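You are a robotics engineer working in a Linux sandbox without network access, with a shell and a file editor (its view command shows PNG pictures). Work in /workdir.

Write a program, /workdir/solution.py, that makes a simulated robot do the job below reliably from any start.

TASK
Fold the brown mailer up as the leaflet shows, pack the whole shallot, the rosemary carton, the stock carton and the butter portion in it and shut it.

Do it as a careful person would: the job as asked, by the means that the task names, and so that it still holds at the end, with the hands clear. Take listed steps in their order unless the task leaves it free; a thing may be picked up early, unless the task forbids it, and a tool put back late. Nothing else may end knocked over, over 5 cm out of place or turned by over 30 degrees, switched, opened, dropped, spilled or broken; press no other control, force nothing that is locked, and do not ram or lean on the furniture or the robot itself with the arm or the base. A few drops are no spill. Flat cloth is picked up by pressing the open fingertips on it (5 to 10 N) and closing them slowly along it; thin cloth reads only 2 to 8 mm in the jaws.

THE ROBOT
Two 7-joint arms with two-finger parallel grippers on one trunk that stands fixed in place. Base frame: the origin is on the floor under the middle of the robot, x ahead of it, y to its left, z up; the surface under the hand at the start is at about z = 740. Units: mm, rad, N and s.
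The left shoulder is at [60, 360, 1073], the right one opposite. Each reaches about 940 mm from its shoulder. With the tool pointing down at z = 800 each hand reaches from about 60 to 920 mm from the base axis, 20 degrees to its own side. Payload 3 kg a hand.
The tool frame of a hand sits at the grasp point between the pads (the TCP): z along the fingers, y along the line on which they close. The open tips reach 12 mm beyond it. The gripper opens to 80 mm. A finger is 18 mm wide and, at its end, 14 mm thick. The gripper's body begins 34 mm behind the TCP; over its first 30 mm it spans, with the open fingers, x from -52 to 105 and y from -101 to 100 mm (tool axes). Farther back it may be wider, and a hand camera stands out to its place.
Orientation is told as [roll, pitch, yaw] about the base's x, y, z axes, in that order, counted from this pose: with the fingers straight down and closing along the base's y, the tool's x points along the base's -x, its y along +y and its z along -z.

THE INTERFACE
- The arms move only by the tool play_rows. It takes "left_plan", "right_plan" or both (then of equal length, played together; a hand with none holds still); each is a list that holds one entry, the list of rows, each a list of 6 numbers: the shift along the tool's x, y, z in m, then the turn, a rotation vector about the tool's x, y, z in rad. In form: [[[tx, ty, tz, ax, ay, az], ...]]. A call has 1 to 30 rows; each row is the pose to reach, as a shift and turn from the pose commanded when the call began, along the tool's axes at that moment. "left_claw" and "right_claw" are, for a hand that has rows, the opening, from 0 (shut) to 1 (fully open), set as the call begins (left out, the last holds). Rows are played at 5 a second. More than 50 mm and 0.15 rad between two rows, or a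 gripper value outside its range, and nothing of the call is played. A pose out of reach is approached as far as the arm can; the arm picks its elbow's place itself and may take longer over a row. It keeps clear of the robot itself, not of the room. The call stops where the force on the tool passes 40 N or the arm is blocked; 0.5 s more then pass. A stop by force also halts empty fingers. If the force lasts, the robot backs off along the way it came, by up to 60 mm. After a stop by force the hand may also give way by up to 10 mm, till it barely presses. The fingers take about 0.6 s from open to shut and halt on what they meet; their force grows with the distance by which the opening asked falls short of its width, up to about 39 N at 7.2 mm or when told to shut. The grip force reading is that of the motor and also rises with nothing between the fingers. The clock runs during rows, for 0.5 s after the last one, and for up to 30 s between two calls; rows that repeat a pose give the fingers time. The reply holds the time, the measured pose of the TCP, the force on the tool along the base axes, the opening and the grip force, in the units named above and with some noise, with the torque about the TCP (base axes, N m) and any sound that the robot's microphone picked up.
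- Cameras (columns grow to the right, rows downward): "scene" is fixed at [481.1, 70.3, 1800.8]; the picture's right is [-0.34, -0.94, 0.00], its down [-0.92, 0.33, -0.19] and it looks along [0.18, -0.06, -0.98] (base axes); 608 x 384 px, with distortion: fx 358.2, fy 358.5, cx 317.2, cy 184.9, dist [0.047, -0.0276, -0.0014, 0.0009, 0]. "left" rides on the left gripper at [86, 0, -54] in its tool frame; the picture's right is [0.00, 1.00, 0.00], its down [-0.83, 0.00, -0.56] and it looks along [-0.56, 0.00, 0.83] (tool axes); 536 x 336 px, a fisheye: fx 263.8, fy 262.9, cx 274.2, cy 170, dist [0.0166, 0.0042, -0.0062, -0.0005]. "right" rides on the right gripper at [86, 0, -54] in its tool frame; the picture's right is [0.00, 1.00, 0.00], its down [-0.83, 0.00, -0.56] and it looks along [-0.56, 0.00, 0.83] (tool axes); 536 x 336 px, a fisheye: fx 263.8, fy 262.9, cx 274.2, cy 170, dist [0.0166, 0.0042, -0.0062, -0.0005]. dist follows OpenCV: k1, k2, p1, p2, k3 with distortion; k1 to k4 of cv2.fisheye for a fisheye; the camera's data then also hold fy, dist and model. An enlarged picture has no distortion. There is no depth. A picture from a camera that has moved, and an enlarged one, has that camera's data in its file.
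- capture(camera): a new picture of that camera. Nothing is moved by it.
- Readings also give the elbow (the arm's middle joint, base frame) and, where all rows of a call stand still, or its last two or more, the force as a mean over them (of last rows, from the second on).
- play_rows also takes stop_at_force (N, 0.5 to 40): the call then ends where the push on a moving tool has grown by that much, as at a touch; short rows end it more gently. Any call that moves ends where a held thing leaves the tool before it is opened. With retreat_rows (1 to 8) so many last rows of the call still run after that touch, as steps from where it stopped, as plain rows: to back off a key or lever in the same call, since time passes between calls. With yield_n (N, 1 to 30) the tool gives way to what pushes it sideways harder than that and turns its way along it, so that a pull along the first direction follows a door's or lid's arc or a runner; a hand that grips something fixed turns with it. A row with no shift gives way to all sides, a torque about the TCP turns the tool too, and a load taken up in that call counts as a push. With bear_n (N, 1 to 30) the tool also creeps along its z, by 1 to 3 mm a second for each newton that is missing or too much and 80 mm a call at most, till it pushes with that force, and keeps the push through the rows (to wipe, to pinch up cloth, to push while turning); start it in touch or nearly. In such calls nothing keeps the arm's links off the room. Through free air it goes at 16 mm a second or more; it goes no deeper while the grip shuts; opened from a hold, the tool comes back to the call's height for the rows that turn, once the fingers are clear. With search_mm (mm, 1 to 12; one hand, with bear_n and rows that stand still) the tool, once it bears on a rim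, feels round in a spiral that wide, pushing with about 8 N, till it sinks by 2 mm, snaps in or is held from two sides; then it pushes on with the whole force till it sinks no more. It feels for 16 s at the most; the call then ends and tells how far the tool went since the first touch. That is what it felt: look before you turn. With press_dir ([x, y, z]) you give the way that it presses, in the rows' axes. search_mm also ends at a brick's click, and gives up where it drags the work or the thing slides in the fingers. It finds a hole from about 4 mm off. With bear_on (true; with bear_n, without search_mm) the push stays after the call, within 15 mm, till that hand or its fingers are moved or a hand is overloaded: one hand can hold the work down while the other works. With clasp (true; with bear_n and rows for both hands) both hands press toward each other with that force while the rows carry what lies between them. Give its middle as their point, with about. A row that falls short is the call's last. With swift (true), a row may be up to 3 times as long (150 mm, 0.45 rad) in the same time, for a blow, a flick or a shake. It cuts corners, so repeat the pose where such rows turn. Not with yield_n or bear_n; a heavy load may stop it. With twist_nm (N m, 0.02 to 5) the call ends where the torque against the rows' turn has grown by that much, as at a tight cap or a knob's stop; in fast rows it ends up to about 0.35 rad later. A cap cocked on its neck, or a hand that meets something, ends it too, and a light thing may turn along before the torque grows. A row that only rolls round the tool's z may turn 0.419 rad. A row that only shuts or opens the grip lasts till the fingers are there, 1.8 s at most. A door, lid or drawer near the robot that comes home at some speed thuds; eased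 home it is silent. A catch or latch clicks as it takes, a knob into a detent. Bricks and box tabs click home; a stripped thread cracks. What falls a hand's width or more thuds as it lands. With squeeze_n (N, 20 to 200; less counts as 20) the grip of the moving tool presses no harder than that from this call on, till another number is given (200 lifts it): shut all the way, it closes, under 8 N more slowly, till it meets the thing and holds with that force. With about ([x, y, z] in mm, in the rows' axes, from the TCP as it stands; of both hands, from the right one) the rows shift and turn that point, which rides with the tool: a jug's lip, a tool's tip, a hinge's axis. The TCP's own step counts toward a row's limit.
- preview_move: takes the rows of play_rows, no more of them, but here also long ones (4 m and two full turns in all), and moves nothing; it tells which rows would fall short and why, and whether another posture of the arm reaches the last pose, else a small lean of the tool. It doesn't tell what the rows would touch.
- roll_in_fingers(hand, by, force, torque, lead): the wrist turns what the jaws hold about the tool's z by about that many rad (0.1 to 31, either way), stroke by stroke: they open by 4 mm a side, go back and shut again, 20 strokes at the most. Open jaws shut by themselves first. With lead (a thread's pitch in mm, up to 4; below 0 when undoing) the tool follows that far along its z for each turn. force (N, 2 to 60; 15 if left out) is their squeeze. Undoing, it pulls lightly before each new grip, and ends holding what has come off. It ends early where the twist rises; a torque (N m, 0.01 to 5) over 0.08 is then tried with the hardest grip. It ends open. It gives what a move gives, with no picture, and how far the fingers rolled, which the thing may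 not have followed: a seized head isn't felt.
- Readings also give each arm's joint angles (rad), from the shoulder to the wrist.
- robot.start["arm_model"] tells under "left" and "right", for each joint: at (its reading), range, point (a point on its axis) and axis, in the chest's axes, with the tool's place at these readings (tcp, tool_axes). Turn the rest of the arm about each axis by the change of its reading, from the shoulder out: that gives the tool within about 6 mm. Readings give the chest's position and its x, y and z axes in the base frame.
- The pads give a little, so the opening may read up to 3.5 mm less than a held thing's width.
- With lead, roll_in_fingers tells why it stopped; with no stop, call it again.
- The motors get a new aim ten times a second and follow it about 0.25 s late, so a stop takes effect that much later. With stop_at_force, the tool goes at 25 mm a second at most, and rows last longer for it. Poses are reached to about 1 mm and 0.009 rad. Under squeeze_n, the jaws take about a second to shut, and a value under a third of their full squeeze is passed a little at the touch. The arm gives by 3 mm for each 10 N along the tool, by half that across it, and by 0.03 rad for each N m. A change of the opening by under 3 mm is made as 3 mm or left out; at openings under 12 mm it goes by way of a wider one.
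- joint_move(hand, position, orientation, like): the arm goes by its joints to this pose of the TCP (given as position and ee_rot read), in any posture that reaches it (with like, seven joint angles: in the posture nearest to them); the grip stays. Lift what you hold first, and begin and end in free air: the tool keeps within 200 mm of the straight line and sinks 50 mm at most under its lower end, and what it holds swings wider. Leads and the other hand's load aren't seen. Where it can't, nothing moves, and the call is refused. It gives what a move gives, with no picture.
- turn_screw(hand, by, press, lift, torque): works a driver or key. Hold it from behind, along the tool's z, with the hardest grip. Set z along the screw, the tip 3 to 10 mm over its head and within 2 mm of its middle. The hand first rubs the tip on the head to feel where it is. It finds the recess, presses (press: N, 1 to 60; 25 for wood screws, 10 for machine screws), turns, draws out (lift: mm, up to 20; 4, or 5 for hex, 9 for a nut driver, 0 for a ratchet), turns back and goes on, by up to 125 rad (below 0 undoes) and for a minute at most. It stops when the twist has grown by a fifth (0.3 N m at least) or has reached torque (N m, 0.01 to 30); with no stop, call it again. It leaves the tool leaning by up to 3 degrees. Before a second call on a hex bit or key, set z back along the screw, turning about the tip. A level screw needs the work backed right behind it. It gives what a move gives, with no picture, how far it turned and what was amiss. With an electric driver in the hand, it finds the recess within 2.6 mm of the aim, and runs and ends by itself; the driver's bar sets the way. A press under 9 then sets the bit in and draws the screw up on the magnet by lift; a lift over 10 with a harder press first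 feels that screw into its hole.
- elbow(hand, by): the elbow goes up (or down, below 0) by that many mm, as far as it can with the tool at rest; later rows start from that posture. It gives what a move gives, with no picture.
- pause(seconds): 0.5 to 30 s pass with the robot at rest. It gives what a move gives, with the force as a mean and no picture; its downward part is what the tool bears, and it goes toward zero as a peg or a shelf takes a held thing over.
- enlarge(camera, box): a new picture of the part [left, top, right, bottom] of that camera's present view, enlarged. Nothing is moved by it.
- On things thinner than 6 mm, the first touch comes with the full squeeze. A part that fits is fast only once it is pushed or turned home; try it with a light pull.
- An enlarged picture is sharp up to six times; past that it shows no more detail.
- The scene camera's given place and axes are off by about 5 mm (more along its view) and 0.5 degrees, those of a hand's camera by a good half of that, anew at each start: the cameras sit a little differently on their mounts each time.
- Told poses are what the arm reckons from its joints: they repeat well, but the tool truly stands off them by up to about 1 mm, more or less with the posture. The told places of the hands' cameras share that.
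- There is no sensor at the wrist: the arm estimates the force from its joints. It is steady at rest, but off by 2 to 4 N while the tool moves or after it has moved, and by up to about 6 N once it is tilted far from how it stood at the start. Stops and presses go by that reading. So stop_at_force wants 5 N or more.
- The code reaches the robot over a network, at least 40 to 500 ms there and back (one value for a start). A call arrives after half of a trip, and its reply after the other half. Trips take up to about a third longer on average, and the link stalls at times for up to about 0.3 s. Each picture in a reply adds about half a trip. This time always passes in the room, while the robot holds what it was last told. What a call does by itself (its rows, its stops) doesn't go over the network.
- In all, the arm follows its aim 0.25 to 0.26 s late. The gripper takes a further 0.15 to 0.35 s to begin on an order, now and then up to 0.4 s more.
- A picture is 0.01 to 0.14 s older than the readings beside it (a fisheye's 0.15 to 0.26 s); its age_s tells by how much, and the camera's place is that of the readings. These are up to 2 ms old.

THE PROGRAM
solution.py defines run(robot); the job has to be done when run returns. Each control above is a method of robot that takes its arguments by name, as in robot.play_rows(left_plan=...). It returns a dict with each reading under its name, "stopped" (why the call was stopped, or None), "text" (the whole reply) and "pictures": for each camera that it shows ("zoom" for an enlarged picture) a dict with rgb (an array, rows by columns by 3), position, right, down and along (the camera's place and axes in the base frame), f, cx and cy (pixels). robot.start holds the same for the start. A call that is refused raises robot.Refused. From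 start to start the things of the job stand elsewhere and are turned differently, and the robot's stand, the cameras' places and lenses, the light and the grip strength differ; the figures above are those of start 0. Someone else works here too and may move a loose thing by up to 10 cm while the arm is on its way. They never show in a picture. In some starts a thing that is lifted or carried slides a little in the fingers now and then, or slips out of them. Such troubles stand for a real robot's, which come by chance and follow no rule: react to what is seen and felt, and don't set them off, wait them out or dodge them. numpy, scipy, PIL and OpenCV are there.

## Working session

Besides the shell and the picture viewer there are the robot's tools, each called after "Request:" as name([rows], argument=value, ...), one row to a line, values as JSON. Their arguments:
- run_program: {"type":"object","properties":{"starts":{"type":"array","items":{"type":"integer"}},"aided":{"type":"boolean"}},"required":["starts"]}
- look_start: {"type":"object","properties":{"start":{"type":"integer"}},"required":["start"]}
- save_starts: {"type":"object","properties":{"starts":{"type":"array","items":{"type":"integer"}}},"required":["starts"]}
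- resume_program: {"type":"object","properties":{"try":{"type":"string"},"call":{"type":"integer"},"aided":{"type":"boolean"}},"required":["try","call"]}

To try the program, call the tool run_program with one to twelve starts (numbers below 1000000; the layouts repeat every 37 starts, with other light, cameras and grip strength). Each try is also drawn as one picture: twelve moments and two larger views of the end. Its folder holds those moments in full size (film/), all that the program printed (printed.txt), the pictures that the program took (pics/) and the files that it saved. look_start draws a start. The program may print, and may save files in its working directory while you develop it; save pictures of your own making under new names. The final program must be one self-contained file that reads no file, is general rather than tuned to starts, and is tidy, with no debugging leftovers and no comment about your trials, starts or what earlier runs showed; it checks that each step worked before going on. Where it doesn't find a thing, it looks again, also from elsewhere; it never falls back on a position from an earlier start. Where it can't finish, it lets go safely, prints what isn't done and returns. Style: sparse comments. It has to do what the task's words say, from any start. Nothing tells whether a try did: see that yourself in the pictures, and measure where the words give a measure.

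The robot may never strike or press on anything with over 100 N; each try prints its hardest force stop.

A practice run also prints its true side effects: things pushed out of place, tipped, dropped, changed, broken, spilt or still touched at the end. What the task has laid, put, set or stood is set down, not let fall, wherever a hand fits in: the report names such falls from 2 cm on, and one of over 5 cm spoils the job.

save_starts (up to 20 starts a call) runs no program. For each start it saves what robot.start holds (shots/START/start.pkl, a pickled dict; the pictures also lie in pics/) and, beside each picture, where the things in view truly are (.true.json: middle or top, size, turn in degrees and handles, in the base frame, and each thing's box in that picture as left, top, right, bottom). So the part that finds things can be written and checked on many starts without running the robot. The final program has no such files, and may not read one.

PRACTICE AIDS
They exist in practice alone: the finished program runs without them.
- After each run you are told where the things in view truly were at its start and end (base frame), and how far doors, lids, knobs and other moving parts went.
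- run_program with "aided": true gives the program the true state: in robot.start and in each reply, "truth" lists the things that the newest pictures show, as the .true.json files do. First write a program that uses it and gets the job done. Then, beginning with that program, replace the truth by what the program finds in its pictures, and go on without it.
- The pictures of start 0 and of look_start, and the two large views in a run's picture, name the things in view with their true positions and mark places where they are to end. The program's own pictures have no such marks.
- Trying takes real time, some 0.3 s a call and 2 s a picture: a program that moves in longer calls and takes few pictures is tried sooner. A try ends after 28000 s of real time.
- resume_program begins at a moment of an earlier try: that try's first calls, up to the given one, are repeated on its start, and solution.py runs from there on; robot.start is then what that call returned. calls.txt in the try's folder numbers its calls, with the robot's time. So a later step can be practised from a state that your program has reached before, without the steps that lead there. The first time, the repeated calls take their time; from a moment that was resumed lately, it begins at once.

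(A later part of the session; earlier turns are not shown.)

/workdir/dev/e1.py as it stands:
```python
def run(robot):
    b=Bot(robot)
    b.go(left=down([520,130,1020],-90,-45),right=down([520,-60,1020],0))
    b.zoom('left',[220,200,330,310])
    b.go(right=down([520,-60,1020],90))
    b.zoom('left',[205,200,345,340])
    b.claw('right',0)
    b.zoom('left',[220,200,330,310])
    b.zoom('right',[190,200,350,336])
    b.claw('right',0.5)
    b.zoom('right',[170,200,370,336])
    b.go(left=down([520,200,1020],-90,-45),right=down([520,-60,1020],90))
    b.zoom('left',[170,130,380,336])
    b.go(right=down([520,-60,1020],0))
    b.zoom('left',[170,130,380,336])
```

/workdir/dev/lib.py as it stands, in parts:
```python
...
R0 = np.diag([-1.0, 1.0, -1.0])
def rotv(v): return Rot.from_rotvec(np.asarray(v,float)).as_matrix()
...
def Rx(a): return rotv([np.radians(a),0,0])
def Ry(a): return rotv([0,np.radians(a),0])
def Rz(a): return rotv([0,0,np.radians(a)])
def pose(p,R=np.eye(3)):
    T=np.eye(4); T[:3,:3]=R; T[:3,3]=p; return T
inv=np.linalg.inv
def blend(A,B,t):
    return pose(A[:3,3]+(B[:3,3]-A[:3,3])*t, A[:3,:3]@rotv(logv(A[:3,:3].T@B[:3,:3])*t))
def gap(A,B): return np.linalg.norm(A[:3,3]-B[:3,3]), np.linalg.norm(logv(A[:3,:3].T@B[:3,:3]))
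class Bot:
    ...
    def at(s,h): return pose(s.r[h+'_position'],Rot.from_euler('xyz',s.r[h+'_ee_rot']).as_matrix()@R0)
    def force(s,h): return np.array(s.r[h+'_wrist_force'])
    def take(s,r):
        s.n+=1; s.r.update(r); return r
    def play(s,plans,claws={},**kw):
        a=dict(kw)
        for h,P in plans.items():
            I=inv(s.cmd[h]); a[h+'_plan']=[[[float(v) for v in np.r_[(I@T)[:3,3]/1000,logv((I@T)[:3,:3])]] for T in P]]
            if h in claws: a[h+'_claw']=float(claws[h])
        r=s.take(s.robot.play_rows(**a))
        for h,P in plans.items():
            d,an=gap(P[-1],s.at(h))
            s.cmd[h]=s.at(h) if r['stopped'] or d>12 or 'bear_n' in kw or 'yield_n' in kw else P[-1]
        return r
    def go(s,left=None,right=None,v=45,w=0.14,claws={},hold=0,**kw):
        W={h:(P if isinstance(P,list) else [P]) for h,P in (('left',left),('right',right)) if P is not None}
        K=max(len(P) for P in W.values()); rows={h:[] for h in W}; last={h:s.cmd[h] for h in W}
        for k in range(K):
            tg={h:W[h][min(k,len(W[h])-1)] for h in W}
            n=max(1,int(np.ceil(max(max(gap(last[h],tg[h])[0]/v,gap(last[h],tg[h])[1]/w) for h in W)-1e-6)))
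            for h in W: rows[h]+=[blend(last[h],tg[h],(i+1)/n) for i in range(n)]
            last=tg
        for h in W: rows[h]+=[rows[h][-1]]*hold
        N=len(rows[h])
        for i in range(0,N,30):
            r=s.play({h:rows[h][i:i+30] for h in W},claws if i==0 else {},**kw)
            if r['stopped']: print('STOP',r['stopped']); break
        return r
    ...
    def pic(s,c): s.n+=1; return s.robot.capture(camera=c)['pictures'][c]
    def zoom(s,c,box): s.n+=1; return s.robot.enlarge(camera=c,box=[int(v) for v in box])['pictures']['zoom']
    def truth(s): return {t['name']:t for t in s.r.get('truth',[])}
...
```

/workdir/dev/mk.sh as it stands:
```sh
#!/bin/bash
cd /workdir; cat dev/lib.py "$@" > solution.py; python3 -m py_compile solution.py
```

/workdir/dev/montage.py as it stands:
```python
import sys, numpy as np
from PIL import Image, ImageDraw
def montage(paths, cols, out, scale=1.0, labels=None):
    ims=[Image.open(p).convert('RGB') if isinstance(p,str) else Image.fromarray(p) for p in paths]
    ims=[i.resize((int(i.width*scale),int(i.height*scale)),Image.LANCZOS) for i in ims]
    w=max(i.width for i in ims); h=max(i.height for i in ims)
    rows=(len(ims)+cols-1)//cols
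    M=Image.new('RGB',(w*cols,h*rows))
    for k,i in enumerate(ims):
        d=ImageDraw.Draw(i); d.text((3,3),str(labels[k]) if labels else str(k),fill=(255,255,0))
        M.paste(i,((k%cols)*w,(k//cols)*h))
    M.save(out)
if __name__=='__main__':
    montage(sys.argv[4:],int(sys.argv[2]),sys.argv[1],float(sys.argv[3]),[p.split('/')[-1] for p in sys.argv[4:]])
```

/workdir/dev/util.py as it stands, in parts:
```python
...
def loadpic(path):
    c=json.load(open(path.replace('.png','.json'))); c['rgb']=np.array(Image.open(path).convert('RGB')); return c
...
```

View /workdir/view/a.png

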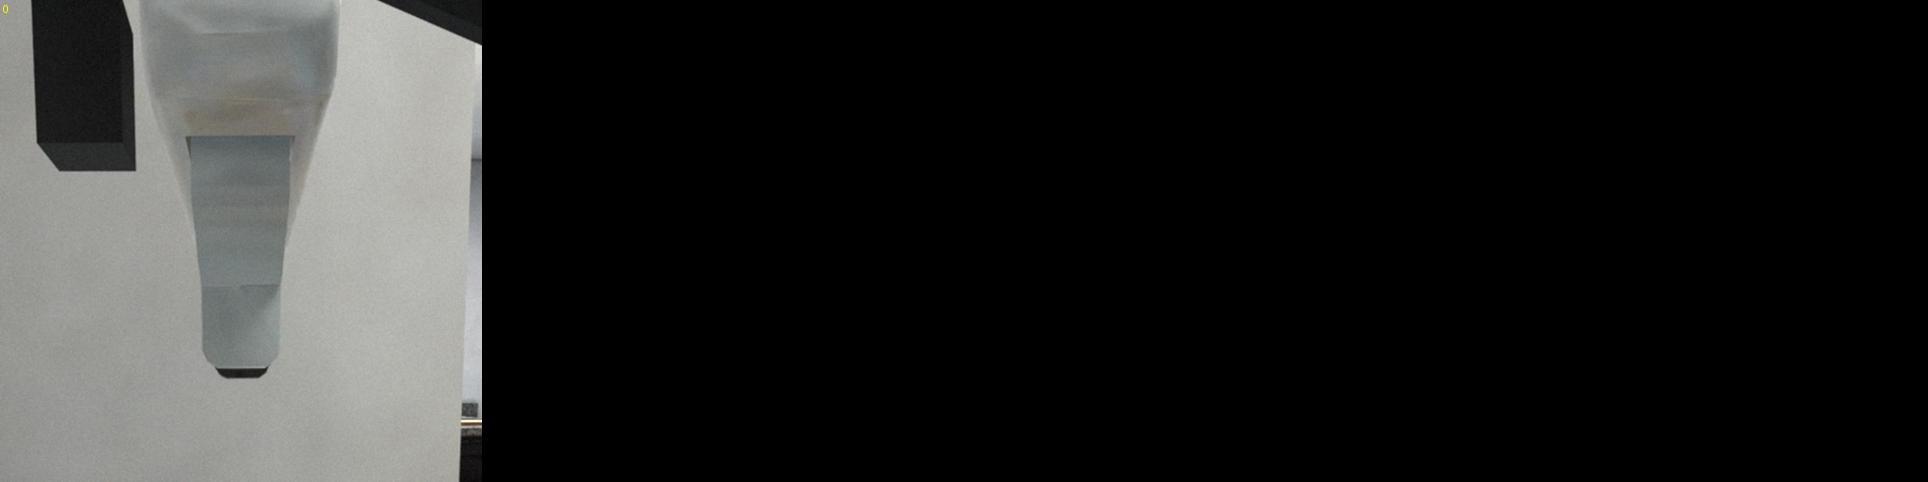

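```bash
cd /workdir; sed -i 's/\[205,200,345,340\]/[205,196,345,336]/' dev/e1.py; dev/mk.sh dev/e1.py
```

```text
(no output)
```

Request:
run_program(starts=[35])

```text
start 35: the program ran to its end; ended at 17 s after 13 calls; force stops 0; side effects: none; picture: runs/006_start35/film.png
truly, at the start (base frame, mm): brown mailer middle [523.0, -19.0, 741.0], turned -89.0 degrees; whole shallot middle [686.0, 180.0, 755.0], turned 126.0 degrees; brown mailer inside top [527.0, -19.0, 743.0], turned -89.0 degrees; rosemary carton middle [636.0, 339.0, 751.0], turned -113.0 degrees; stock carton middle [701.0, -329.0, 751.0], turned 156.0 degrees; butter portion middle [441.0, -314.0, 751.0], turned 73.0 degrees; brown mailer left back ear middle [619.0, 120.0, 741.0], turned to 0.0 degrees (shut 90.0, open 0.0); brown mailer left inner wall middle [518.0, 190.0, 741.0], turned to 0.0 degrees (shut 90.0, open 0.0); brown mailer left wall top middle [519.0, 156.0, 741.0], turned to 0.0 degrees (shut 90.0, open 0.0); brown mailer left outer wall middle [519.0, 121.0, 741.0], turned to 0.0 degrees (shut 90.0, open 0.0); brown mailer left lid wing middle [721.0, 107.0, 741.0], turned to 0.0 degrees (shut 90.0, open 0.0); brown mailer right inner wall middle [528.0, -228.0, 741.0], turned to 0.0 degrees (shut 90.0, open 0.0); brown mailer right wall top middle [527.0, -194.0, 741.0], turned to 0.0 degrees (shut 90.0, open 0.0); brown mailer right outer wall middle [526.0, -159.0, 741.0], turned to 0.0 degrees (shut 90.0, open 0.0); brown mailer back wall middle [623.0, -16.0, 741.0], turned to -0.0 degrees (shut 90.0, open 0.0); brown mailer right back ear middle [625.0, -152.0, 741.0], turned to 0.0 degrees (shut 90.0, open 0.0)
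truly, at the end (base frame, mm): brown mailer middle [523.0, -19.0, 741.0], turned -89.0 degrees; whole shallot middle [686.0, 180.0, 755.0], turned 126.0 degrees; brown mailer inside top [527.0, -19.0, 743.0], turned -89.0 degrees; rosemary carton middle [636.0, 339.0, 751.0], turned -113.0 degrees; stock carton middle [701.0, -329.0, 751.0], turned 156.0 degrees; butter portion middle [441.0, -314.0, 751.0], turned 73.0 degrees; brown mailer left inner wall middle [518.0, 190.0, 741.0], turned to 0.0 degrees (shut 90.0, open 0.0); brown mailer left wall top middle [519.0, 156.0, 741.0], turned to 0.0 degrees (shut 90.0, open 0.0); brown mailer left outer wall middle [519.0, 121.0, 741.0], turned to 0.0 degrees (shut 90.0, open 0.0); brown mailer right outer wall middle [526.0, -159.0, 741.0], turned to 0.0 degrees (shut 90.0, open 0.0); brown mailer front wall middle [423.0, -21.0, 741.0], turned to 0.0 degrees (shut 90.0, open 0.0); brown mailer back wall middle [623.0, -16.0, 741.0], turned to -0.0 degrees (shut 90.0, open 0.0); brown mailer left back ear middle [619.0, 120.0, 741.0], turned to 0.0 degrees (shut 90.0, open 0.0); brown mailer left front ear middle [420.0, 115.0, 741.0], turned to -0.0 degrees (shut 90.0, open 0.0); brown mailer right wall top middle [527.0, -194.0, 741.0], turned to 0.0 degrees (shut 90.0, open 0.0); brown mailer right front ear middle [427.0, -157.0, 741.0], turned to -0.0 degrees (shut 90.0, open 0.0)
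truly, parts that move: brown mailer left back ear turns from 90 (shut) to 0 (open) degrees: 0 at the start, 0 to 0 on the way, 0 at the end; brown mailer left inner wall turns from 90 (shut) to 0 (open) degrees: 0 at the start, 0 to 0 on the way, 0 at the end; brown mailer left wall top turns from 90 (shut) to 0 (open) degrees: 0 at the start, 0 to 0 on the way, 0 at the end; brown mailer left outer wall turns from 90 (shut) to 0 (open) degrees: 0 at the start, 0 to 0 on the way, 0 at the end; brown mailer left lid wing turns from 90 (shut) to 0 (open) degrees: 0 at the start, 0 to 0 on the way, 0 at the end; brown mailer right inner wall turns from 90 (shut) to 0 (open) degrees: 0 at the start, 0 to 0 on the way, 0 at the end; brown mailer right wall top turns from 90 (shut) to 0 (open) degrees: 0 at the start, 0 to 0 on the way, 0 at the end; brown mailer right outer wall turns from 90 (shut) to 0 (open) degrees: 0 at the start, 0 to 0 on the way, 0 at the end
```

```bash
cd /workdir; python3 - <<'E'
import sys; sys.path.insert(0,'dev')
from util import *; from montage import *
d=sorted(glob.glob('runs/*'))[-1]
L=sorted(glob.glob(d+'/pics/*zoom.png')); print(L)
montage([np.clip(np.array(Image.open(p).convert('RGB'))[::-1,::-1]*1.3,0,255).astype(np.uint8) for p in L[1:]],3,'view/a.png',1.0)
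E
```

```text
['runs/006_start35/pics/002_zoom.png', 'runs/006_start35/pics/005_zoom.png', 'runs/006_start35/pics/007_zoom.png', 'runs/006_start35/pics/008_zoom.png', 'runs/006_start35/pics/011_zoom.png', 'runs/006_start35/pics/013_zoom.png', 'runs/006_start35/pics/015_zoom.png']
```

View /workdir/view/a.png

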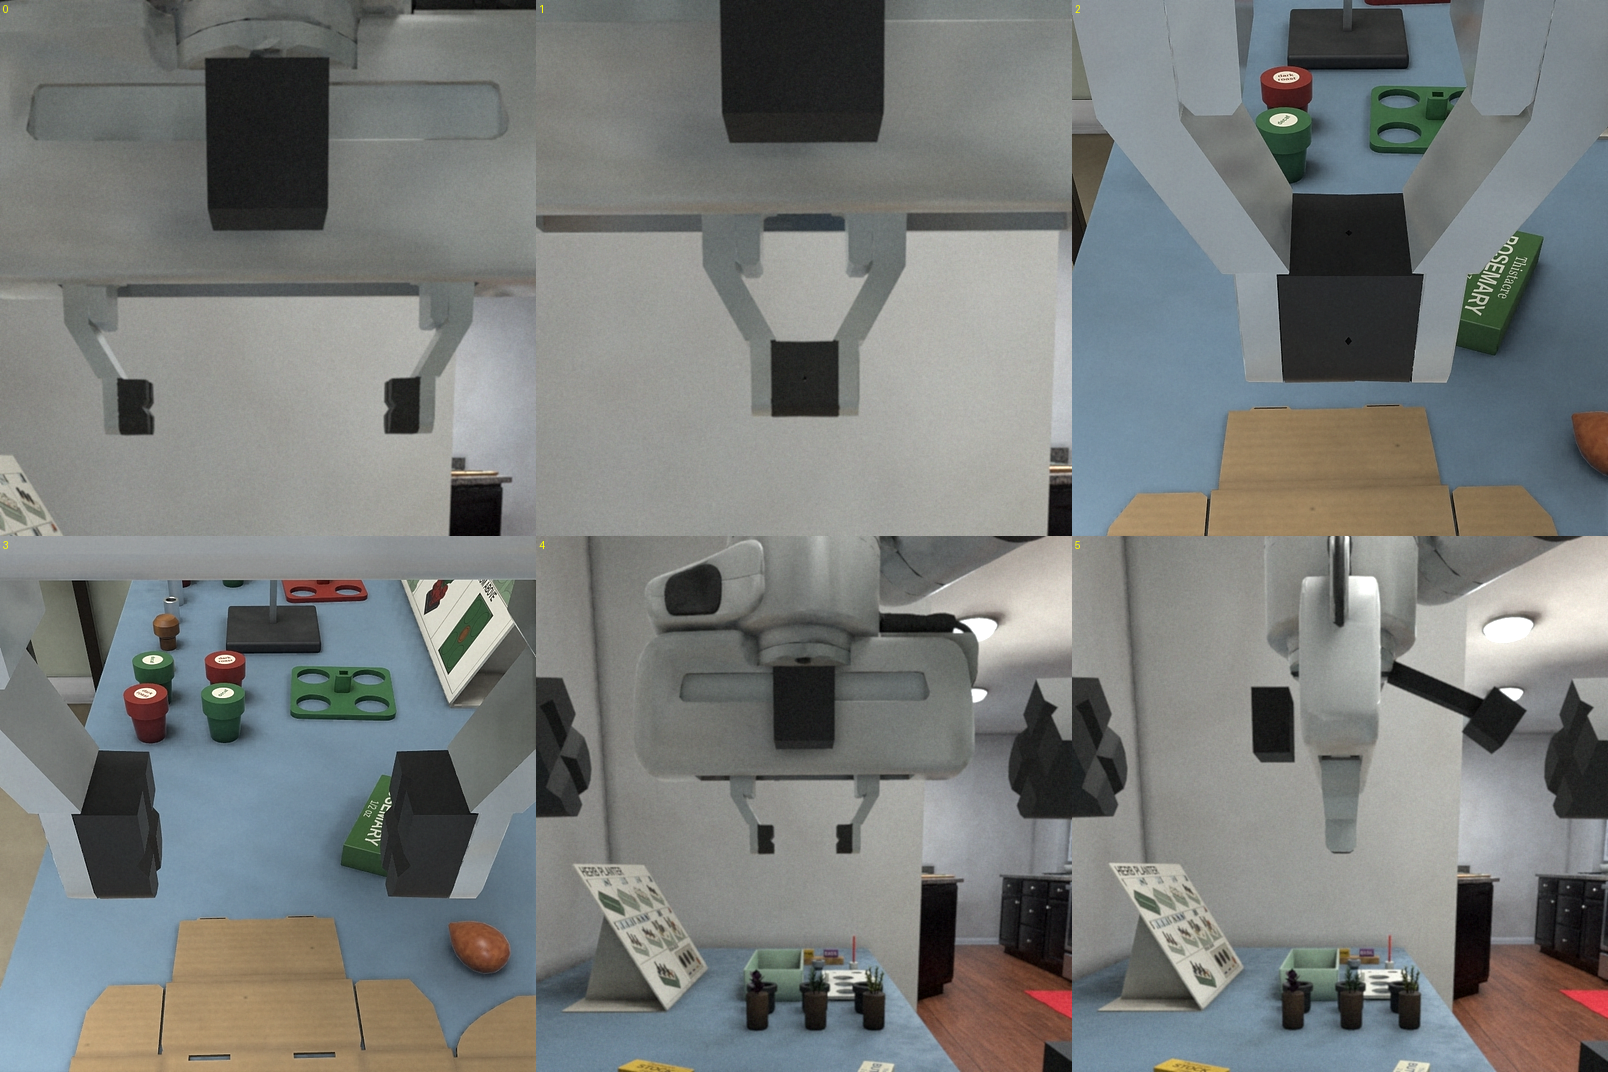

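```bash
cd /workdir; cat > dev/aid.py <<'E'
SHORT={'front wall':'F','back wall':'B','lid':'lid','tuck flap':'tuck','left front ear':'LFe','right front ear':'RFe','left back ear':'LBe','right back ear':'RBe','left outer wall':'LO','right outer wall':'RO','left wall top':'LT','right wall top':'RT','left inner wall':'LI','right inner wall':'RI','left lid wing':'LW','right lid wing':'RW'}
def angles(b):
    t=b.truth(); m=t.get('brown mailer',{})
    return ' '.join(f"{v}={t['brown mailer '+k]['now']:.0f}" for k,v in SHORT.items() if 'brown mailer '+k in t)+f" | {m.get('centre')} {m.get('yaw')} {m.get('tilt')}"
def true_frame(b):
    t=b.truth(); m=t['brown mailer']; c=np.array(m['centre'],float); a=m['yaw']
    loc={'left outer wall':(-108.2,0),'right outer wall':(108.2,0),'front wall':(0,-69),'back wall':(0,69)}
    for k,l in (('left inner wall',(-178,0)),('right inner wall',(178,0)),('lid',(0,132.2)),('tuck flap',(0,266.6))):
        if 'brown mailer '+k in t and abs(t['brown mailer '+k]['pivot'][2]-741.6)<1.5: loc[k]=l
    A=[(0,0)];B=[c[:2]]
    for k,l in loc.items():
        if 'brown mailer '+k in t: A.append(l); B.append(t['brown mailer '+k]['pivot'][:2])
    A=np.array(A,float);B=np.array(B,float)
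    if len(A)>2:
        a0=A-A.mean(0); b0=B-B.mean(0); a=np.degrees(np.arctan2((a0[:,0]*b0[:,1]-a0[:,1]*b0[:,0]).sum(),(a0*b0).sum()))
        c[:2]=B.mean(0)-Rz(a)[:2,:2]@A.mean(0)
    return pose([c[0],c[1],740],Rz(a))
def st(b,h,tag='',M=None):
    p=np.array(b.r[h+'_position']); F=b.force(h)
    if M is not None: p=(inv(M)@np.r_[p,1])[:3]; F=M[:3,:3].T@F
    snd=[l for l in b.r['text'].split('\n') if 'sound' in l.lower() or 'click' in l.lower() or 'heard' in l.lower()]
    print(b.n,tag,h[0],np.round(p,1).tolist(),'F',np.round(F,1).tolist(),'w',b.r[h+'_grip_width'],(b.r['stopped'] or '')[:30],angles(b),*snd)
def tip(M,u,v,z,yaw=0,pitch=0,roll=0,at=(0,0,12)):
    R=M[:3,:3]@Rz(90+yaw)@Ry(pitch)@Rx(roll)@R0
    return pose((M@[u,v,z,1])[:3]-R@np.array(at,float),R)
E
cat > dev/e2.py <<'E'
def run(robot):
    b=Bot(robot); M=true_frame(b); print(M[:3,3],np.degrees(np.arctan2(M[1,0],M[0,0])))
    b.go(left=tip(M,-70,-160,120,-90),right=tip(M,85,10,120,90),claws={'left':0,'right':0})
    b.go(left=tip(M,-70,-160,10,-90),right=tip(M,85,10,12,90)); b.pic('left'); b.pic('right')
    st(b,'left','',M); st(b,'right','',M)
    b.go(right=tip(M,85,10,-2,90),v=2,stop_at_force=6); st(b,'right','touch',M)
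    b.play({'right':[b.cmd['right']]*3},bear_n=18,bear_on=True); st(b,'right','bear',M)
    b.go(left=tip(M,-70,-160,-4,-90),v=1,stop_at_force=5); st(b,'left','touch',M)
    print(b.r['text'])
    z=(inv(M)@b.at('left'))[2,3]-12
    b.go(left=tip(M,-70,-160,z+3,-90),hold=2); st(b,'left','up',M)
    A=(0,13.6,12)
    b.go(left=tip(M,-70,-138,z+1,-90,at=A),hold=2); st(b,'left','near',M)
    b.go(left=tip(M,-70,-122,z+1,-90,at=A),v=1,stop_at_force=6); st(b,'left','edge',M)
    v=(inv(M)@b.at('left'))[1,3]+13.6
    L=-69-v+0
    for a in (0,3,6,10,20,30,45,60):
        ar=np.radians(a)
        b.go(left=tip(M,-70,-69-(L-1.0)*np.cos(ar),z+1+L*np.sin(ar)*(1 if a<25 else 0.8),-90,at=A),v=3,hold=2); st(b,'left',f'a{a}',M)
    b.pic('left'); b.pic('right'); b.pic('scene')
    b.go(left=tip(M,-70,-150,30,-90,at=A),v=10,hold=2); st(b,'left','away',M)
    b.take(robot.pause(seconds=10)); st(b,'left','later',M)
E
dev/mk.sh dev/aid.py dev/e2.py
```

```text
(no output)
```

Request:
run_program(starts=[35], aided=true)

```text
start 35: the program ran to its end; ended at 44 s after 23 calls; force stops 0; side effects: kit box is still touched; picture: runs/007_start35/film.png
truly, at the start (base frame, mm): brown mailer middle [523.0, -19.0, 741.0], turned -89.0 degrees; whole shallot middle [686.0, 180.0, 755.0], turned 126.0 degrees; brown mailer inside top [527.0, -19.0, 743.0], turned -89.0 degrees; rosemary carton middle [636.0, 339.0, 751.0], turned -113.0 degrees; stock carton middle [701.0, -329.0, 751.0], turned 156.0 degrees; butter portion middle [441.0, -314.0, 751.0], turned 73.0 degrees; brown mailer left back ear middle [619.0, 120.0, 741.0], turned to 0.0 degrees (shut 90.0, open 0.0); brown mailer left inner wall middle [518.0, 190.0, 741.0], turned to 0.0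 degrees (shut 90.0, open 0.0); brown mailer left wall top middle [519.0, 156.0, 741.0], turned to 0.0 degrees (shut 90.0, open 0.0); brown mailer left outer wall middle [519.0, 121.0, 741.0], turned to 0.0 degrees (shut 90.0, open 0.0); brown mailer left lid wing middle [721.0, 107.0, 741.0], turned to 0.0 degrees (shut 90.0, open 0.0); brown mailer right inner wall middle [528.0, -228.0, 741.0], turned to 0.0 degrees (shut 90.0, open 0.0); brown mailer right wall top middle [527.0, -194.0, 741.0], turned to 0.0 degrees (shut 90.0, open 0.0); brown mailer right outer wall middle [526.0, -159.0, 741.0], turned to 0.0 degrees (shut 90.0, open 0.0); brown mailer back wall middle [623.0, -16.0, 741.0], turned to -0.0 degrees (shut 90.0, open 0.0); brown mailer right back ear middle [625.0, -152.0, 741.0], turned to 0.0 degrees (shut 90.0, open 0.0)
truly, at the end (base frame, mm): brown mailer middle [526.0, -18.0, 741.0], turned -89.0 degrees; whole shallot middle [686.0, 180.0, 755.0], turned 126.0 degrees; brown mailer inside top [530.0, -18.0, 743.0], turned -89.0 degrees; rosemary carton middle [636.0, 339.0, 751.0], turned -113.0 degrees; stock carton middle [701.0, -329.0, 751.0], turned 156.0 degrees; brown mailer right outer wall middle [527.0, -158.0, 742.0], turned to 0.0 degrees (shut 90.0, open 0.0); brown mailer right wall top middle [528.0, -193.0, 742.0], turned to -0.0 degrees (shut 90.0, open 0.0); brown mailer front wall middle [425.0, -20.0, 742.0], turned to 0.6 degrees (shut 90.0, open 0.0); brown mailer right back ear middle [626.0, -153.0, 742.0], turned to 0.0 degrees (shut 90.0, open 0.0); brown mailer left front ear middle [425.0, 117.0, 742.0], turned to 0.0 degrees (shut 90.0, open 0.0); brown mailer right front ear middle [428.0, -156.0, 742.0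], turned to 0.0 degrees (shut 90.0, open 0.0); brown mailer right inner wall middle [528.0, -228.0, 742.0], turned to -0.0 degrees (shut 90.0, open 0.0); brown mailer back wall middle [626.0, -17.0, 741.0], turned to 0.0 degrees (shut 90.0, open 0.0); brown mailer left outer wall middle [524.0, 122.0, 742.0], turned to 0.0 degrees (shut 90.0, open 0.0); brown mailer right lid wing middle [728.0, -137.0, 742.0], turned to 0.0 degrees (shut 90.0, open 0.0); brown mailer left wall top middle [524.0, 157.0, 742.0], turned to -0.0 degrees (shut 90.0, open 0.0)
truly, parts that move: brown mailer left back ear turns from 90 (shut) to 0 (open) degrees: 0 at the start, 0 to 0 on the way, 0 at the end; brown mailer left inner wall turns from 90 (shut) to 0 (open) degrees: 0 at the start, 0 to 0 on the way, -0 at the end; brown mailer left wall top turns from 90 (shut) to 0 (open) degrees: 0 at the start, 0 to 0 on the way, -0 at the end; brown mailer left outer wall turns from 90 (shut) to 0 (open) degrees: 0 at the start, 0 to 0 on the way, 0 at the end; brown mailer left lid wing turns from 90 (shut) to 0 (open) degrees: 0 at the start, 0 to 0 on the way, 0 at the end; brown mailer right inner wall turns from 90 (shut) to 0 (open) degrees: 0 at the start, 0 to 0 on the way, -0 at the end; brown mailer right wall top turns from 90 (shut) to 0 (open) degrees: 0 at the start, 0 to 0 on the way, -0 at the end; brown mailer right outer wall turns from 90 (shut) to 0 (open) degrees: 0 at the start, 0 to 0 on the way, 0 at the end
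the tool's z of: [3.84, -3.665]
chest position: [-0.3, 0.0, 1073.1]
chest axes: [[1.0, 0.0, 0.0004], [0.0, 1.0, 0.0], [-0.0004, 0.0, 1.0]]
stopped in row 13 (left hand): the force on the tool changed by as much as was asked; the commanded pose now lies on the row's line, as far along as the tool got
8 up l [-69.9, -160.3, 15.2] F [1.2, 0.8, -0.5] w 0.0  F=0 B=0 lid=-0 LFe=-0 RFe=0 RBe=0 LO=-0 RO=0 LT=-0 RT=-0 RI=-0 RW=0 | [523.0, -19.0, 741.0] -89.0 0
9 near l [-69.5, -151.7, 13.4] F [-0.0, -0.2, 0.4] w 0.0  F=0 B=0 LFe=-0 RFe=0 RBe=0 LO=-0 RO=0 LT=-0 RT=-0 LI=-0 RI=-0 RW=0 | [523.0, -19.0, 741.0] -89.0 0
STOP stopped in row 13 (left hand): the force on the tool changed by as much as was asked; the commanded pose now lies on the row's line, as far along as the tool got
10 edge l [-70.3, -142.9, 13.3] F [-0.5, 1.3, -0.5] w 0.0 stopped in row 13 (left hand): F=0 B=0 LFe=0 RFe=0 RBe=0 LO=0 RO=0 LT=-0 RT=-0 LI=-0 RI=-0 RW=0 | [525.0, -19.0, 741.0] -89.0 0
11 a0 l [-69.4, -141.3, 13.4] F [0.6, -0.8, -0.5] w 0.0  F=0 B=0 LFe=0 RFe=0 RBe=0 LO=0 RO=0 LT=-0 RT=-0 LI=-0 RI=-0 RW=0 | [526.0, -18.0, 741.0] -89.0 0
12 a3 l [-69.4, -141.9, 16.2] F [-2.0, 0.7, -1.0] w 0.0  F=1 B=0 LFe=0 RFe=0 RBe=0 LO=0 RO=0 LT=-0 RT=-0 LI=-0 RI=-0 RW=0 | [526.0, -18.0, 741.0] -89.0 0
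13 a6 l [-69.7, -141.2, 19.2] F [-1.1, -0.4, -0.8] w 0.0  F=1 B=0 LFe=0 RFe=0 RBe=0 LO=0 RO=0 LT=-0 RT=-0 LI=-0 RI=-0 RW=0 | [526.0, -18.0, 741.0] -89.0 0
14 a10 l [-69.4, -140.8, 23.8] F [-0.8, -1.1, -0.9] w 0.0  F=1 B=0 LFe=0 RFe=0 RBe=0 LO=0 RO=0 LT=-0 RT=-0 LI=-0 RI=-0 RW=0 | [526.0, -18.0, 741.0] -89.0 0
15 a20 l [-70.0, -137.8, 33.9] F [0.5, -0.5, 0.4] w 0.0  F=1 B=0 LFe=0 RFe=0 RBe=0 LO=0 RO=0 LT=-0 RT=-0 LI=-0 RI=-0 RW=0 | [526.0, -18.0, 741.0] -89.0 0
16 a30 l [-69.7, -133.7, 38.0] F [-0.1, -1.0, 1.4] w 0.0  F=1 B=0 LFe=0 RFe=0 RBe=0 LO=0 RO=0 LT=-0 RT=-0 LI=-0 RI=-0 RW=0 | [526.0, -18.0, 741.0] -89.0 0
17 a45 l [-69.9, -124.0, 47.7] F [0.6, -1.0, 1.1] w 0.0  F=1 B=0 LFe=0 RFe=0 RBe=0 LO=0 RO=0 LT=-0 RT=-0 LI=-0 RI=-0 RW=0 | [526.0, -18.0, 741.0] -89.0 0
18 a60 l [-69.7, -111.9, 54.8] F [0.7, 0.9, 0.0] w 0.0  F=1 B=0 LFe=0 RFe=0 RBe=0 LO=0 RO=0 LT=-0 RT=-0 LI=-0 RI=-0 RW=0 | [526.0, -18.0, 741.0] -89.0 0
22 away l [-69.7, -163.4, 42.1] F [0.8, -0.9, 0.3] w 0.0  F=1 B=0 LFe=0 RFe=0 RBe=0 LO=0 RO=0 LT=-0 RT=-0 RI=-0 RW=0 | [526.0, -18.0, 741.0] -89.0 0
23 later l [-69.7, -163.4, 42.1] F [0.7, -0.9, 0.3] w 0.0  F=1 B=0 LFe=0 RFe=0 RBe=0 LO=0 RO=0 LT=-0 RT=-0 RI=-0 RW=0 | [526.0, -18.0, 741.0] -89.0 0
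```

```bash
cd /workdir; head -32 runs/007_start35/printed.txt | cut -c1-150; python3 dev/montage.py view/a.png 3 1.0 runs/007_start35/pics/0[1-9]*.png
```

```text
[522.67018184 -18.78431803 740.        ] -88.58331448730654
4  l [-70.1, -159.9, 21.8] F [-0.0, -1.2, -0.3] w 0.0  F=0 B=-0 LFe=-0 RFe=-0 RBe=0 LO=0 RO=0 LT=0 RT=0 RI=0 | [523.0, -19.0, 741.0] -89.0 0
4  r [85.3, 9.1, 24.2] F [-1.0, -1.5, -0.6] w 0.0  F=0 B=-0 LFe=-0 RFe=-0 RBe=0 LO=0 RO=0 LT=0 RT=0 RI=0 | [523.0, -19.0, 741.0] -89.0 0
STOP stopped in row 7 (right hand): the force on the tool changed by as much as was asked; the commanded pose now lies on the row's line, as far along
5 touch r [85.5, 10.4, 15.4] F [-1.4, -0.9, 1.7] w 0.0 stopped in row 7 (right hand): F=0 B=-0 lid=-0 LFe=-0 RFe=0 RBe=0 LO=-0 RO=0 LT=0 RT=-0 RI=-0 R
6 bear r [85.6, 10.4, 15.2] F [1.2, -4.1, 17.5] w 0.0  F=0 B=0 lid=-0 LFe=-0 RFe=0 RBe=0 LO=-0 RO=0 LT=-0 RT=-0 RI=-0 RW=0 | [523.0, -19.0, 741.0] -89
STOP stopped in row 13 (left hand): the force on the tool changed by as much as was asked; the commanded pose now lies on the row's line, as far along
7 touch l [-70.1, -160.0, 12.3] F [1.3, 0.7, -1.7] w 0.0 stopped in row 13 (left hand): F=0 B=0 lid=-0 LFe=-0 RFe=0 RBe=0 LO=-0 RO=0 LT=-0 RT=-0 RI=-0
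time: 11.5
left_position: [361.0, 47.3, 752.3]
left_ee_rot: [-0.002, 0.003, -1.543]
left_wrist_force: [0.7, -1.3, -1.7]
left_torque: [0.22, 0.06, 0.21]
left_grip_width: 0.0
left_grip_force: 24.5
left_joint angles: [0.55, 0.442, 0.171, 2.543, -0.417, 0.183, -0.428]
left_elbow: [230.0, 239.1, 1324.1]
right_position: [535.3, -104.0, 755.2]
right_ee_rot: [-0.003, 0.0, 1.593]
right_wrist_force: [-4.1, -1.1, 17.6]
right_still pressing with: 18
right_torque: [-0.29, -0.04, 0.16]
right_grip_width: 0.0
right_grip_force: 25.2
right_joint angles: [0.3, 0.585, 0.164, 2.206, -0.258, 0.363, -0.915]
right_elbow: [288.1, -276.1, 1292.0]
left joints allow a turn about the tool's z of: [3.84, -3.665]
chest position: [-0.3, 0.0, 1073.1]
chest axes: [[1.0, 0.0, 0.0004], [0.0, 1.0, 0.0], [-0.0004, 0.0, 1.0]]
stopped in row 13 (left hand): the force on the tool changed by as much as was asked; the commanded pose now lies on the row's line, as far along as t
8 up l [-69.9, -160.3, 15.2] F [1.2, 0.8, -0.5] w 0.0  F=0 B=0 lid=-0 LFe=-0 RFe=0 RBe=0 LO=-0 RO=0 LT=-0 RT=-0 RI=-0 RW=0 | [523.0, -19.0, 741.0] -89
9 near l [-69.5, -151.7, 13.4] F [-0.0, -0.2, 0.4] w 0.0  F=0 B=0 LFe=-0 RFe=0 RBe=0 LO=-0 RO=0 LT=-0 RT=-0 LI=-0 RI=-0 RW=0 | [523.0, -19.0, 741.0] -
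```

View /workdir/view/a.png

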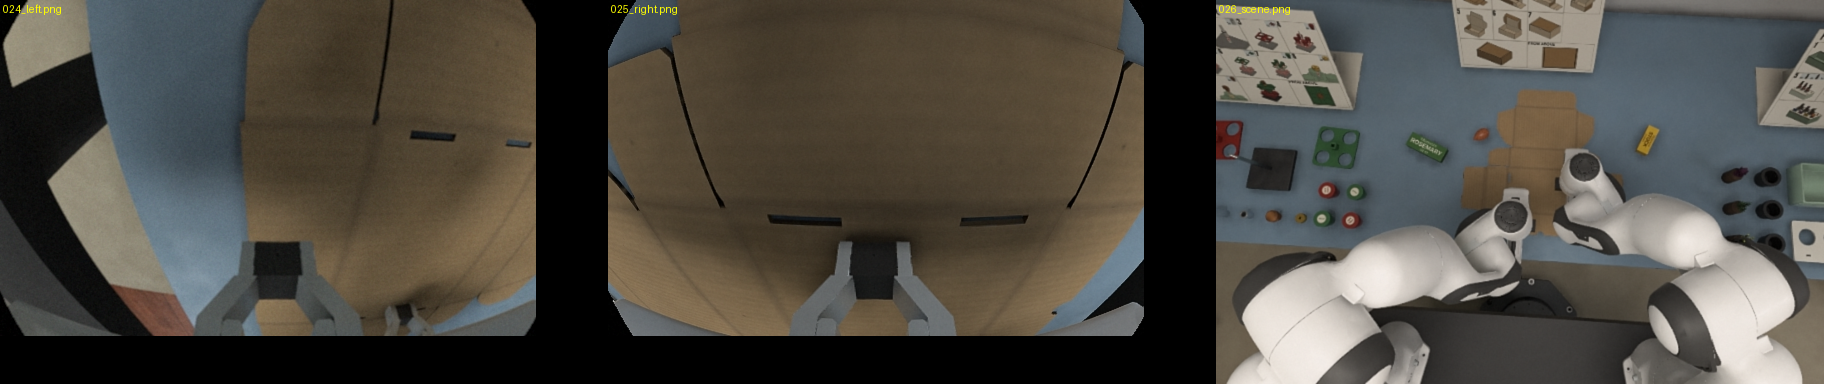

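```bash
cd /workdir; cat >> dev/aid.py <<'E'
import builtins
_LOG=open('log.txt','w',buffering=1)
def print(*a): builtins.print(*a,file=_LOG)
E
sed -i "s/print('STOP',r\['stopped'\]); break/break/" dev/lib.py
cat > dev/last.sh <<'E'
#!/bin/bash
d=$(ls -d /workdir/runs/* | tail -1); echo $d; cat $d/log.txt | cut -c1-${1:-170}
E
cat > dev/pics.py <<'E'
import sys; sys.path.insert(0,'/workdir/dev')
from util import *; from montage import *
import os
d=sorted(glob.glob('/workdir/runs/*'))[-1]
a=sys.argv[1:]
if a and a[0].startswith('r'): d=glob.glob('/workdir/runs/'+a.pop(0)[1:]+'*')[0]
L=[p for p in sorted(glob.glob(d+'/pics/*.png')) if not os.path.basename(p).startswith('000')]
cols=int(a[0]) if a else 3; sc=float(a[1]) if len(a)>1 else 1.0
if len(a)>2: L=eval('L'+a[2]) if ':' in a[2] else [L[i] for i in eval(a[2])]
ims=[]
for p in L:
    c=loadpic(p); im=c['rgb']
    if c['down'][2]>0.1: im=im[::-1,::-1]
    ims.append(np.clip(im*min(2.0,230/np.percentile(im,98)),0,255).astype(np.uint8))
montage(ims,cols,'/workdir/view/a.png',sc,[os.path.basename(p) for p in L]); print(len(L))
E
chmod +x dev/last.sh
cat > dev/e2.py <<'E'
def run(robot):
    b=Bot(robot); M=true_frame(b)
    b.go(left=tip(M,-30,-160,120,-90),right=tip(M,-10,45,120,180),claws={'left':0,'right':1})
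    b.go(left=tip(M,-30,-160,10,-90),right=tip(M,-10,45,12,180)); b.pic('left'); b.pic('right')
    b.go(right=tip(M,-10,45,-2,180),v=2,stop_at_force=6); st(b,'right','touch',M)
    b.play({'right':[b.cmd['right']]*3},bear_n=25,bear_on=True); st(b,'right','bear',M)
    z=0.3
    A=(0,13.6,12)
    b.go(left=tip(M,-30,-138,z+0.7,-90,at=A),hold=2); st(b,'left','near',M)
    for v in (-134,-132,-131,-130,-129):
        b.go(left=tip(M,-30,v,z+0.7,-90,at=A),hold=2); st(b,'left',f'v{v}',M)
    L=60
    for a in (3,6,10,20,30,45,60):
        ar=np.radians(a)
        b.go(left=tip(M,-30,-69-L*np.cos(ar),z+1+L*np.sin(ar)*(1 if a<25 else 0.8),-90,at=A),v=3,hold=2); st(b,'left',f'a{a}',M)
    b.pic('left'); b.pic('right')
    b.go(left=tip(M,-30,-150,30,-90,at=A),v=10,hold=2); st(b,'left','away',M)
    b.take(robot.pause(seconds=10)); st(b,'left','later',M)
E
dev/mk.sh dev/aid.py dev/e2.py
```

```text
(no output)
```

Request:
run_program(starts=[35], aided=true)

```text
start 35: the program crashed; ended at 7 s after 6 calls; force stops 0; side effects: none; picture: runs/008_start35/film.png
truly, at the start (base frame, mm): brown mailer middle [523.0, -19.0, 741.0], turned -89.0 degrees; whole shallot middle [686.0, 180.0, 755.0], turned 126.0 degrees; brown mailer inside top [527.0, -19.0, 743.0], turned -89.0 degrees; rosemary carton middle [636.0, 339.0, 751.0], turned -113.0 degrees; stock carton middle [701.0, -329.0, 751.0], turned 156.0 degrees; butter portion middle [441.0, -314.0, 751.0], turned 73.0 degrees; brown mailer left back ear middle [619.0, 120.0, 741.0], turned to 0.0 degrees (shut 90.0, open 0.0); brown mailer left inner wall middle [518.0, 190.0, 741.0], turned to 0.0 degrees (shut 90.0, open 0.0); brown mailer left wall top middle [519.0, 156.0,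 741.0], turned to 0.0 degrees (shut 90.0, open 0.0); brown mailer left outer wall middle [519.0, 121.0, 741.0], turned to 0.0 degrees (shut 90.0, open 0.0); brown mailer left lid wing middle [721.0, 107.0, 741.0], turned to 0.0 degrees (shut 90.0, open 0.0); brown mailer right inner wall middle [528.0, -228.0, 741.0], turned to 0.0 degrees (shut 90.0, open 0.0); brown mailer right wall top middle [527.0, -194.0, 741.0], turned to 0.0 degrees (shut 90.0, open 0.0); brown mailer right outer wall middle [526.0, -159.0, 741.0], turned to 0.0 degrees (shut 90.0, open 0.0); brown mailer back wall middle [623.0, -16.0, 741.0], turned to -0.0 degrees (shut 90.0, open 0.0); brown mailer right back ear middle [625.0, -152.0, 741.0], turned to 0.0 degrees (shut 90.0, open 0.0)
truly, at the end (base frame, mm): brown mailer middle [523.0, -19.0, 741.0], turned -89.0 degrees; whole shallot middle [686.0, 180.0, 755.0], turned 126.0 degrees; brown mailer inside top [527.0, -19.0, 743.0], turned -89.0 degrees; rosemary carton middle [636.0, 339.0, 751.0], turned -113.0 degrees; stock carton middle [701.0, -329.0, 751.0], turned 156.0 degrees; butter portion middle [441.0, -314.0, 751.0], turned 73.0 degrees; brown mailer left front ear middle [420.0, 115.0, 741.0], turned to -0.0 degrees (shut 90.0, open 0.0); brown mailer left outer wall middle [519.0, 121.0, 741.0], turned to 0.0 degrees (shut 90.0, open 0.0); brown mailer right outer wall middle [526.0, -159.0, 741.0], turned to 0.0 degrees (shut 90.0, open 0.0); brown mailer front wall middle [423.0, -21.0, 741.0], turned to 0.0 degrees (shut 90.0, open 0.0); brown mailer right back ear middle [625.0, -152.0, 741.0], turned to 0.0 degrees (shut 90.0, open 0.0); brown mailer left wall top middle [519.0, 156.0, 741.0], turned to 0.0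 degrees (shut 90.0, open 0.0); brown mailer right wall top middle [527.0, -194.0, 741.0], turned to 0.0 degrees (shut 90.0, open 0.0); brown mailer back wall middle [623.0, -16.0, 741.0], turned to -0.0 degrees (shut 90.0, open 0.0); brown mailer left inner wall middle [518.0, 190.0, 741.0], turned to 0.0 degrees (shut 90.0, open 0.0); brown mailer right inner wall middle [528.0, -228.0, 741.0], turned to 0.0 degrees (shut 90.0, open 0.0)
truly, parts that move: brown mailer left back ear turns from 90 (shut) to 0 (open) degrees: 0 at the start, 0 to 0 on the way, 0 at the end; brown mailer left inner wall turns from 90 (shut) to 0 (open) degrees: 0 at the start, 0 to 0 on the way, 0 at the end; brown mailer left wall top turns from 90 (shut) to 0 (open) degrees: 0 at the start, 0 to 0 on the way, 0 at the end; brown mailer left outer wall turns from 90 (shut) to 0 (open) degrees: 0 at the start, 0 to 0 on the way, 0 at the end; brown mailer left lid wing turns from 90 (shut) to 0 (open) degrees: 0 at the start, 0 to 0 on the way, 0 at the end; brown mailer right inner wall turns from 90 (shut) to 0 (open) degrees: 0 at the start, 0 to 0 on the way, 0 at the end; brown mailer right wall top turns from 90 (shut) to 0 (open) degrees: 0 at the start, 0 to 0 on the way, 0 at the end; brown mailer right outer wall turns from 90 (shut) to 0 (open) degrees: 0 at the start, 0 to 0 on the way, 0 at the end
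Traceback (most recent call last):
  File "solution.py", line 85, in run
    b.go(right=tip(M,-10,45,-2,180),v=2,stop_at_force=6); st(b,'right','touch',M)
    ~~~~^^^^^^^^^^^^^^^^^^^^^^^^^^^^^^^^^^^^^^^^^^^^^^^^
  File "solution.py", line 43, in go
    r=s.play({h:rows[h][i:i+30] for h in W},claws if i==0 else {},**kw)
  File "solution.py", line 27, in play
    r=s.take(s.robot.play_rows(**a))
             ~~~~~~~~~~~~~~~~~^^^^^
Refused: row 1 steps farther than a row can; nothing moved
```

```bash
cd /workdir; dev/last.sh; python3 dev/pics.py 4 0.8
```

```text
/workdir/runs/008_start35
2
```

View /workdir/view/a.png

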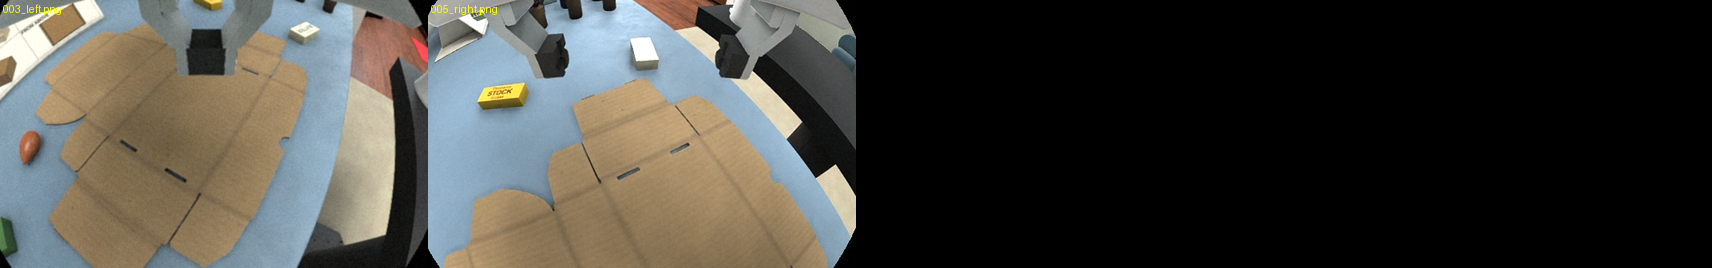

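```bash
cd /workdir; python3 - <<'E'
s=open('dev/lib.py').read()
s=s.replace('''def gap(A,B)''','''NEUTRAL={'left':-np.pi/2,'right':np.pi/2}
def split(h,T):
    Q=T[:3,:3]@R0; z=Q[:,2]; ax=np.array([-z[1],z[0],0.0]); n=np.linalg.norm(ax)
    sw=ax/n*np.arctan2(n,z[2]) if n>1e-9 else ax*0
    W=rotv(-sw)@Q; yaw=np.arctan2(W[1,0],W[0,0])
    return np.r_[T[:3,3],sw[:2],(yaw-NEUTRAL[h]+np.pi)%(2*np.pi)-np.pi+NEUTRAL[h]]
def join(x): return pose(x[:3],rotv([x[3],x[4],0])@rotv([0,0,x[5]])@R0)
def gap(A,B)''')
s=s.replace('''            n=max(1,int(np.ceil(max(max(gap(last[h],tg[h])[0]/v,gap(last[h],tg[h])[1]/w) for h in W)-1e-6)))
            for h in W: rows[h]+=[blend(last[h],tg[h],(i+1)/n) for i in range(n)]''','''            a={h:split(h,last[h]) for h in W}; d={h:split(h,tg[h])-a[h] for h in W}
            n=max(1,int(np.ceil(max(max(np.linalg.norm(x[:3])/v,(np.linalg.norm(x[3:5])+abs(x[5]))/w) for x in d.values())-1e-6)))
            for h in W: rows[h]+=[join(a[h]+d[h]*(i+1)/n) for i in range(n)]''')
s=s.replace('''            d,an=gap(P[-1],s.at(h))
''','''            d,an=gap(P[-1],s.at(h))
            if (d>12 or an>0.08) and not r['stopped'] and not kw: print('SHORT',h,round(d),round(an,2),r['text'].split('\\n')[-1][:300]); d=99
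''')
open('dev/lib.py','w').write(s)
E
dev/mk.sh dev/aid.py dev/e2.py
```

```text
(no output)
```

Request:
run_program(starts=[35], aided=true)

```text
start 35: the program ran to its end; ended at 39 s after 23 calls; force stops 0; side effects: kit box is still touched; picture: runs/009_start35/film.png
truly, at the start (base frame, mm): brown mailer middle [523.0, -19.0, 741.0], turned -89.0 degrees; whole shallot middle [686.0, 180.0, 755.0], turned 126.0 degrees; brown mailer inside top [527.0, -19.0, 743.0], turned -89.0 degrees; rosemary carton middle [636.0, 339.0, 751.0], turned -113.0 degrees; stock carton middle [701.0, -329.0, 751.0], turned 156.0 degrees; butter portion middle [441.0, -314.0, 751.0], turned 73.0 degrees; brown mailer left back ear middle [619.0, 120.0, 741.0], turned to 0.0 degrees (shut 90.0, open 0.0); brown mailer left inner wall middle [518.0, 190.0, 741.0], turned to 0.0 degrees (shut 90.0, open 0.0); brown mailer left wall top middle [519.0, 156.0, 741.0], turned to 0.0 degrees (shut 90.0, open 0.0); brown mailer left outer wall middle [519.0, 121.0, 741.0], turned to 0.0 degrees (shut 90.0, open 0.0); brown mailer left lid wing middle [721.0, 107.0, 741.0], turned to 0.0 degrees (shut 90.0, open 0.0); brown mailer right inner wall middle [528.0, -228.0, 741.0], turned to 0.0 degrees (shut 90.0, open 0.0); brown mailer right wall top middle [527.0, -194.0, 741.0], turned to 0.0 degrees (shut 90.0, open 0.0); brown mailer right outer wall middle [526.0, -159.0, 741.0], turned to 0.0 degrees (shut 90.0, open 0.0); brown mailer back wall middle [623.0, -16.0, 741.0], turned to -0.0 degrees (shut 90.0, open 0.0); brown mailer right back ear middle [625.0, -152.0, 741.0], turned to 0.0 degrees (shut 90.0, open 0.0)
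truly, at the end (base frame, mm): brown mailer middle [524.0, -18.0, 741.0], turned -89.0 degrees; whole shallot middle [686.0, 180.0, 755.0], turned 126.0 degrees; brown mailer inside top [528.0, -18.0, 743.0], turned -89.0 degrees; rosemary carton middle [636.0, 339.0, 751.0], turned -113.0 degrees; stock carton middle [701.0, -329.0, 751.0], turned 156.0 degrees; butter portion middle [441.0, -314.0, 751.0], turned 73.0 degrees; brown mailer back wall middle [624.0, -15.0, 741.0], turned to 0.0 degrees (shut 90.0, open 0.0); brown mailer front wall middle [423.0, -20.0, 741.0], turned to -0.0 degrees (shut 90.0, open 0.0); brown mailer left front ear middle [421.0, 116.0, 742.0], turned to 0.0 degrees (shut 90.0, open 0.0); brown mailer left back ear middle [620.0, 120.0, 741.0], turned to 0.0 degrees (shut 90.0, open 0.0); brown mailer left outer wall middle [520.0, 122.0, 741.0], turned to 0.0 degrees (shut 90.0, open 0.0); brown mailer lid middle [723.0, -13.0, 741.0], turned to -0.0 degrees (shut 90.0, open 0.0); brown mailer right back ear middle [626.0, -152.0, 742.0], turned to 0.0 degrees (shut 90.0, open 0.0); brown mailer right outer wall middle [527.0, -158.0, 741.0], turned to 0.0 degrees (shut 90.0, open 0.0); brown mailer left wall top middle [519.0, 157.0, 742.0], turned to -0.0 degrees (shut 90.0, open 0.0); brown mailer right front ear middle [428.0, -156.0, 742.0], turned to 0.0 degrees (shut 90.0, open 0.0)
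truly, parts that move: brown mailer left back ear turns from 90 (shut) to 0 (open) degrees: 0 at the start, 0 to 0 on the way, 0 at the end; brown mailer left inner wall turns from 90 (shut) to 0 (open) degrees: 0 at the start, 0 to 0 on the way, 0 at the end; brown mailer left wall top turns from 90 (shut) to 0 (open) degrees: 0 at the start, 0 to 0 on the way, -0 at the end; brown mailer left outer wall turns from 90 (shut) to 0 (open) degrees: 0 at the start, 0 to 0 on the way, 0 at the end; brown mailer left lid wing turns from 90 (shut) to 0 (open) degrees: 0 at the start, 0 to 0 on the way, 0 at the end; brown mailer right inner wall turns from 90 (shut) to 0 (open) degrees: 0 at the start, 0 to 0 on the way, 0 at the end; brown mailer right wall top turns from 90 (shut) to 0 (open) degrees: 0 at the start, 0 to 0 on the way, -0 at the end; brown mailer right outer wall turns from 90 (shut) to 0 (open) degrees: 0 at the start, 0 to 0 on the way, 0 at the end
```

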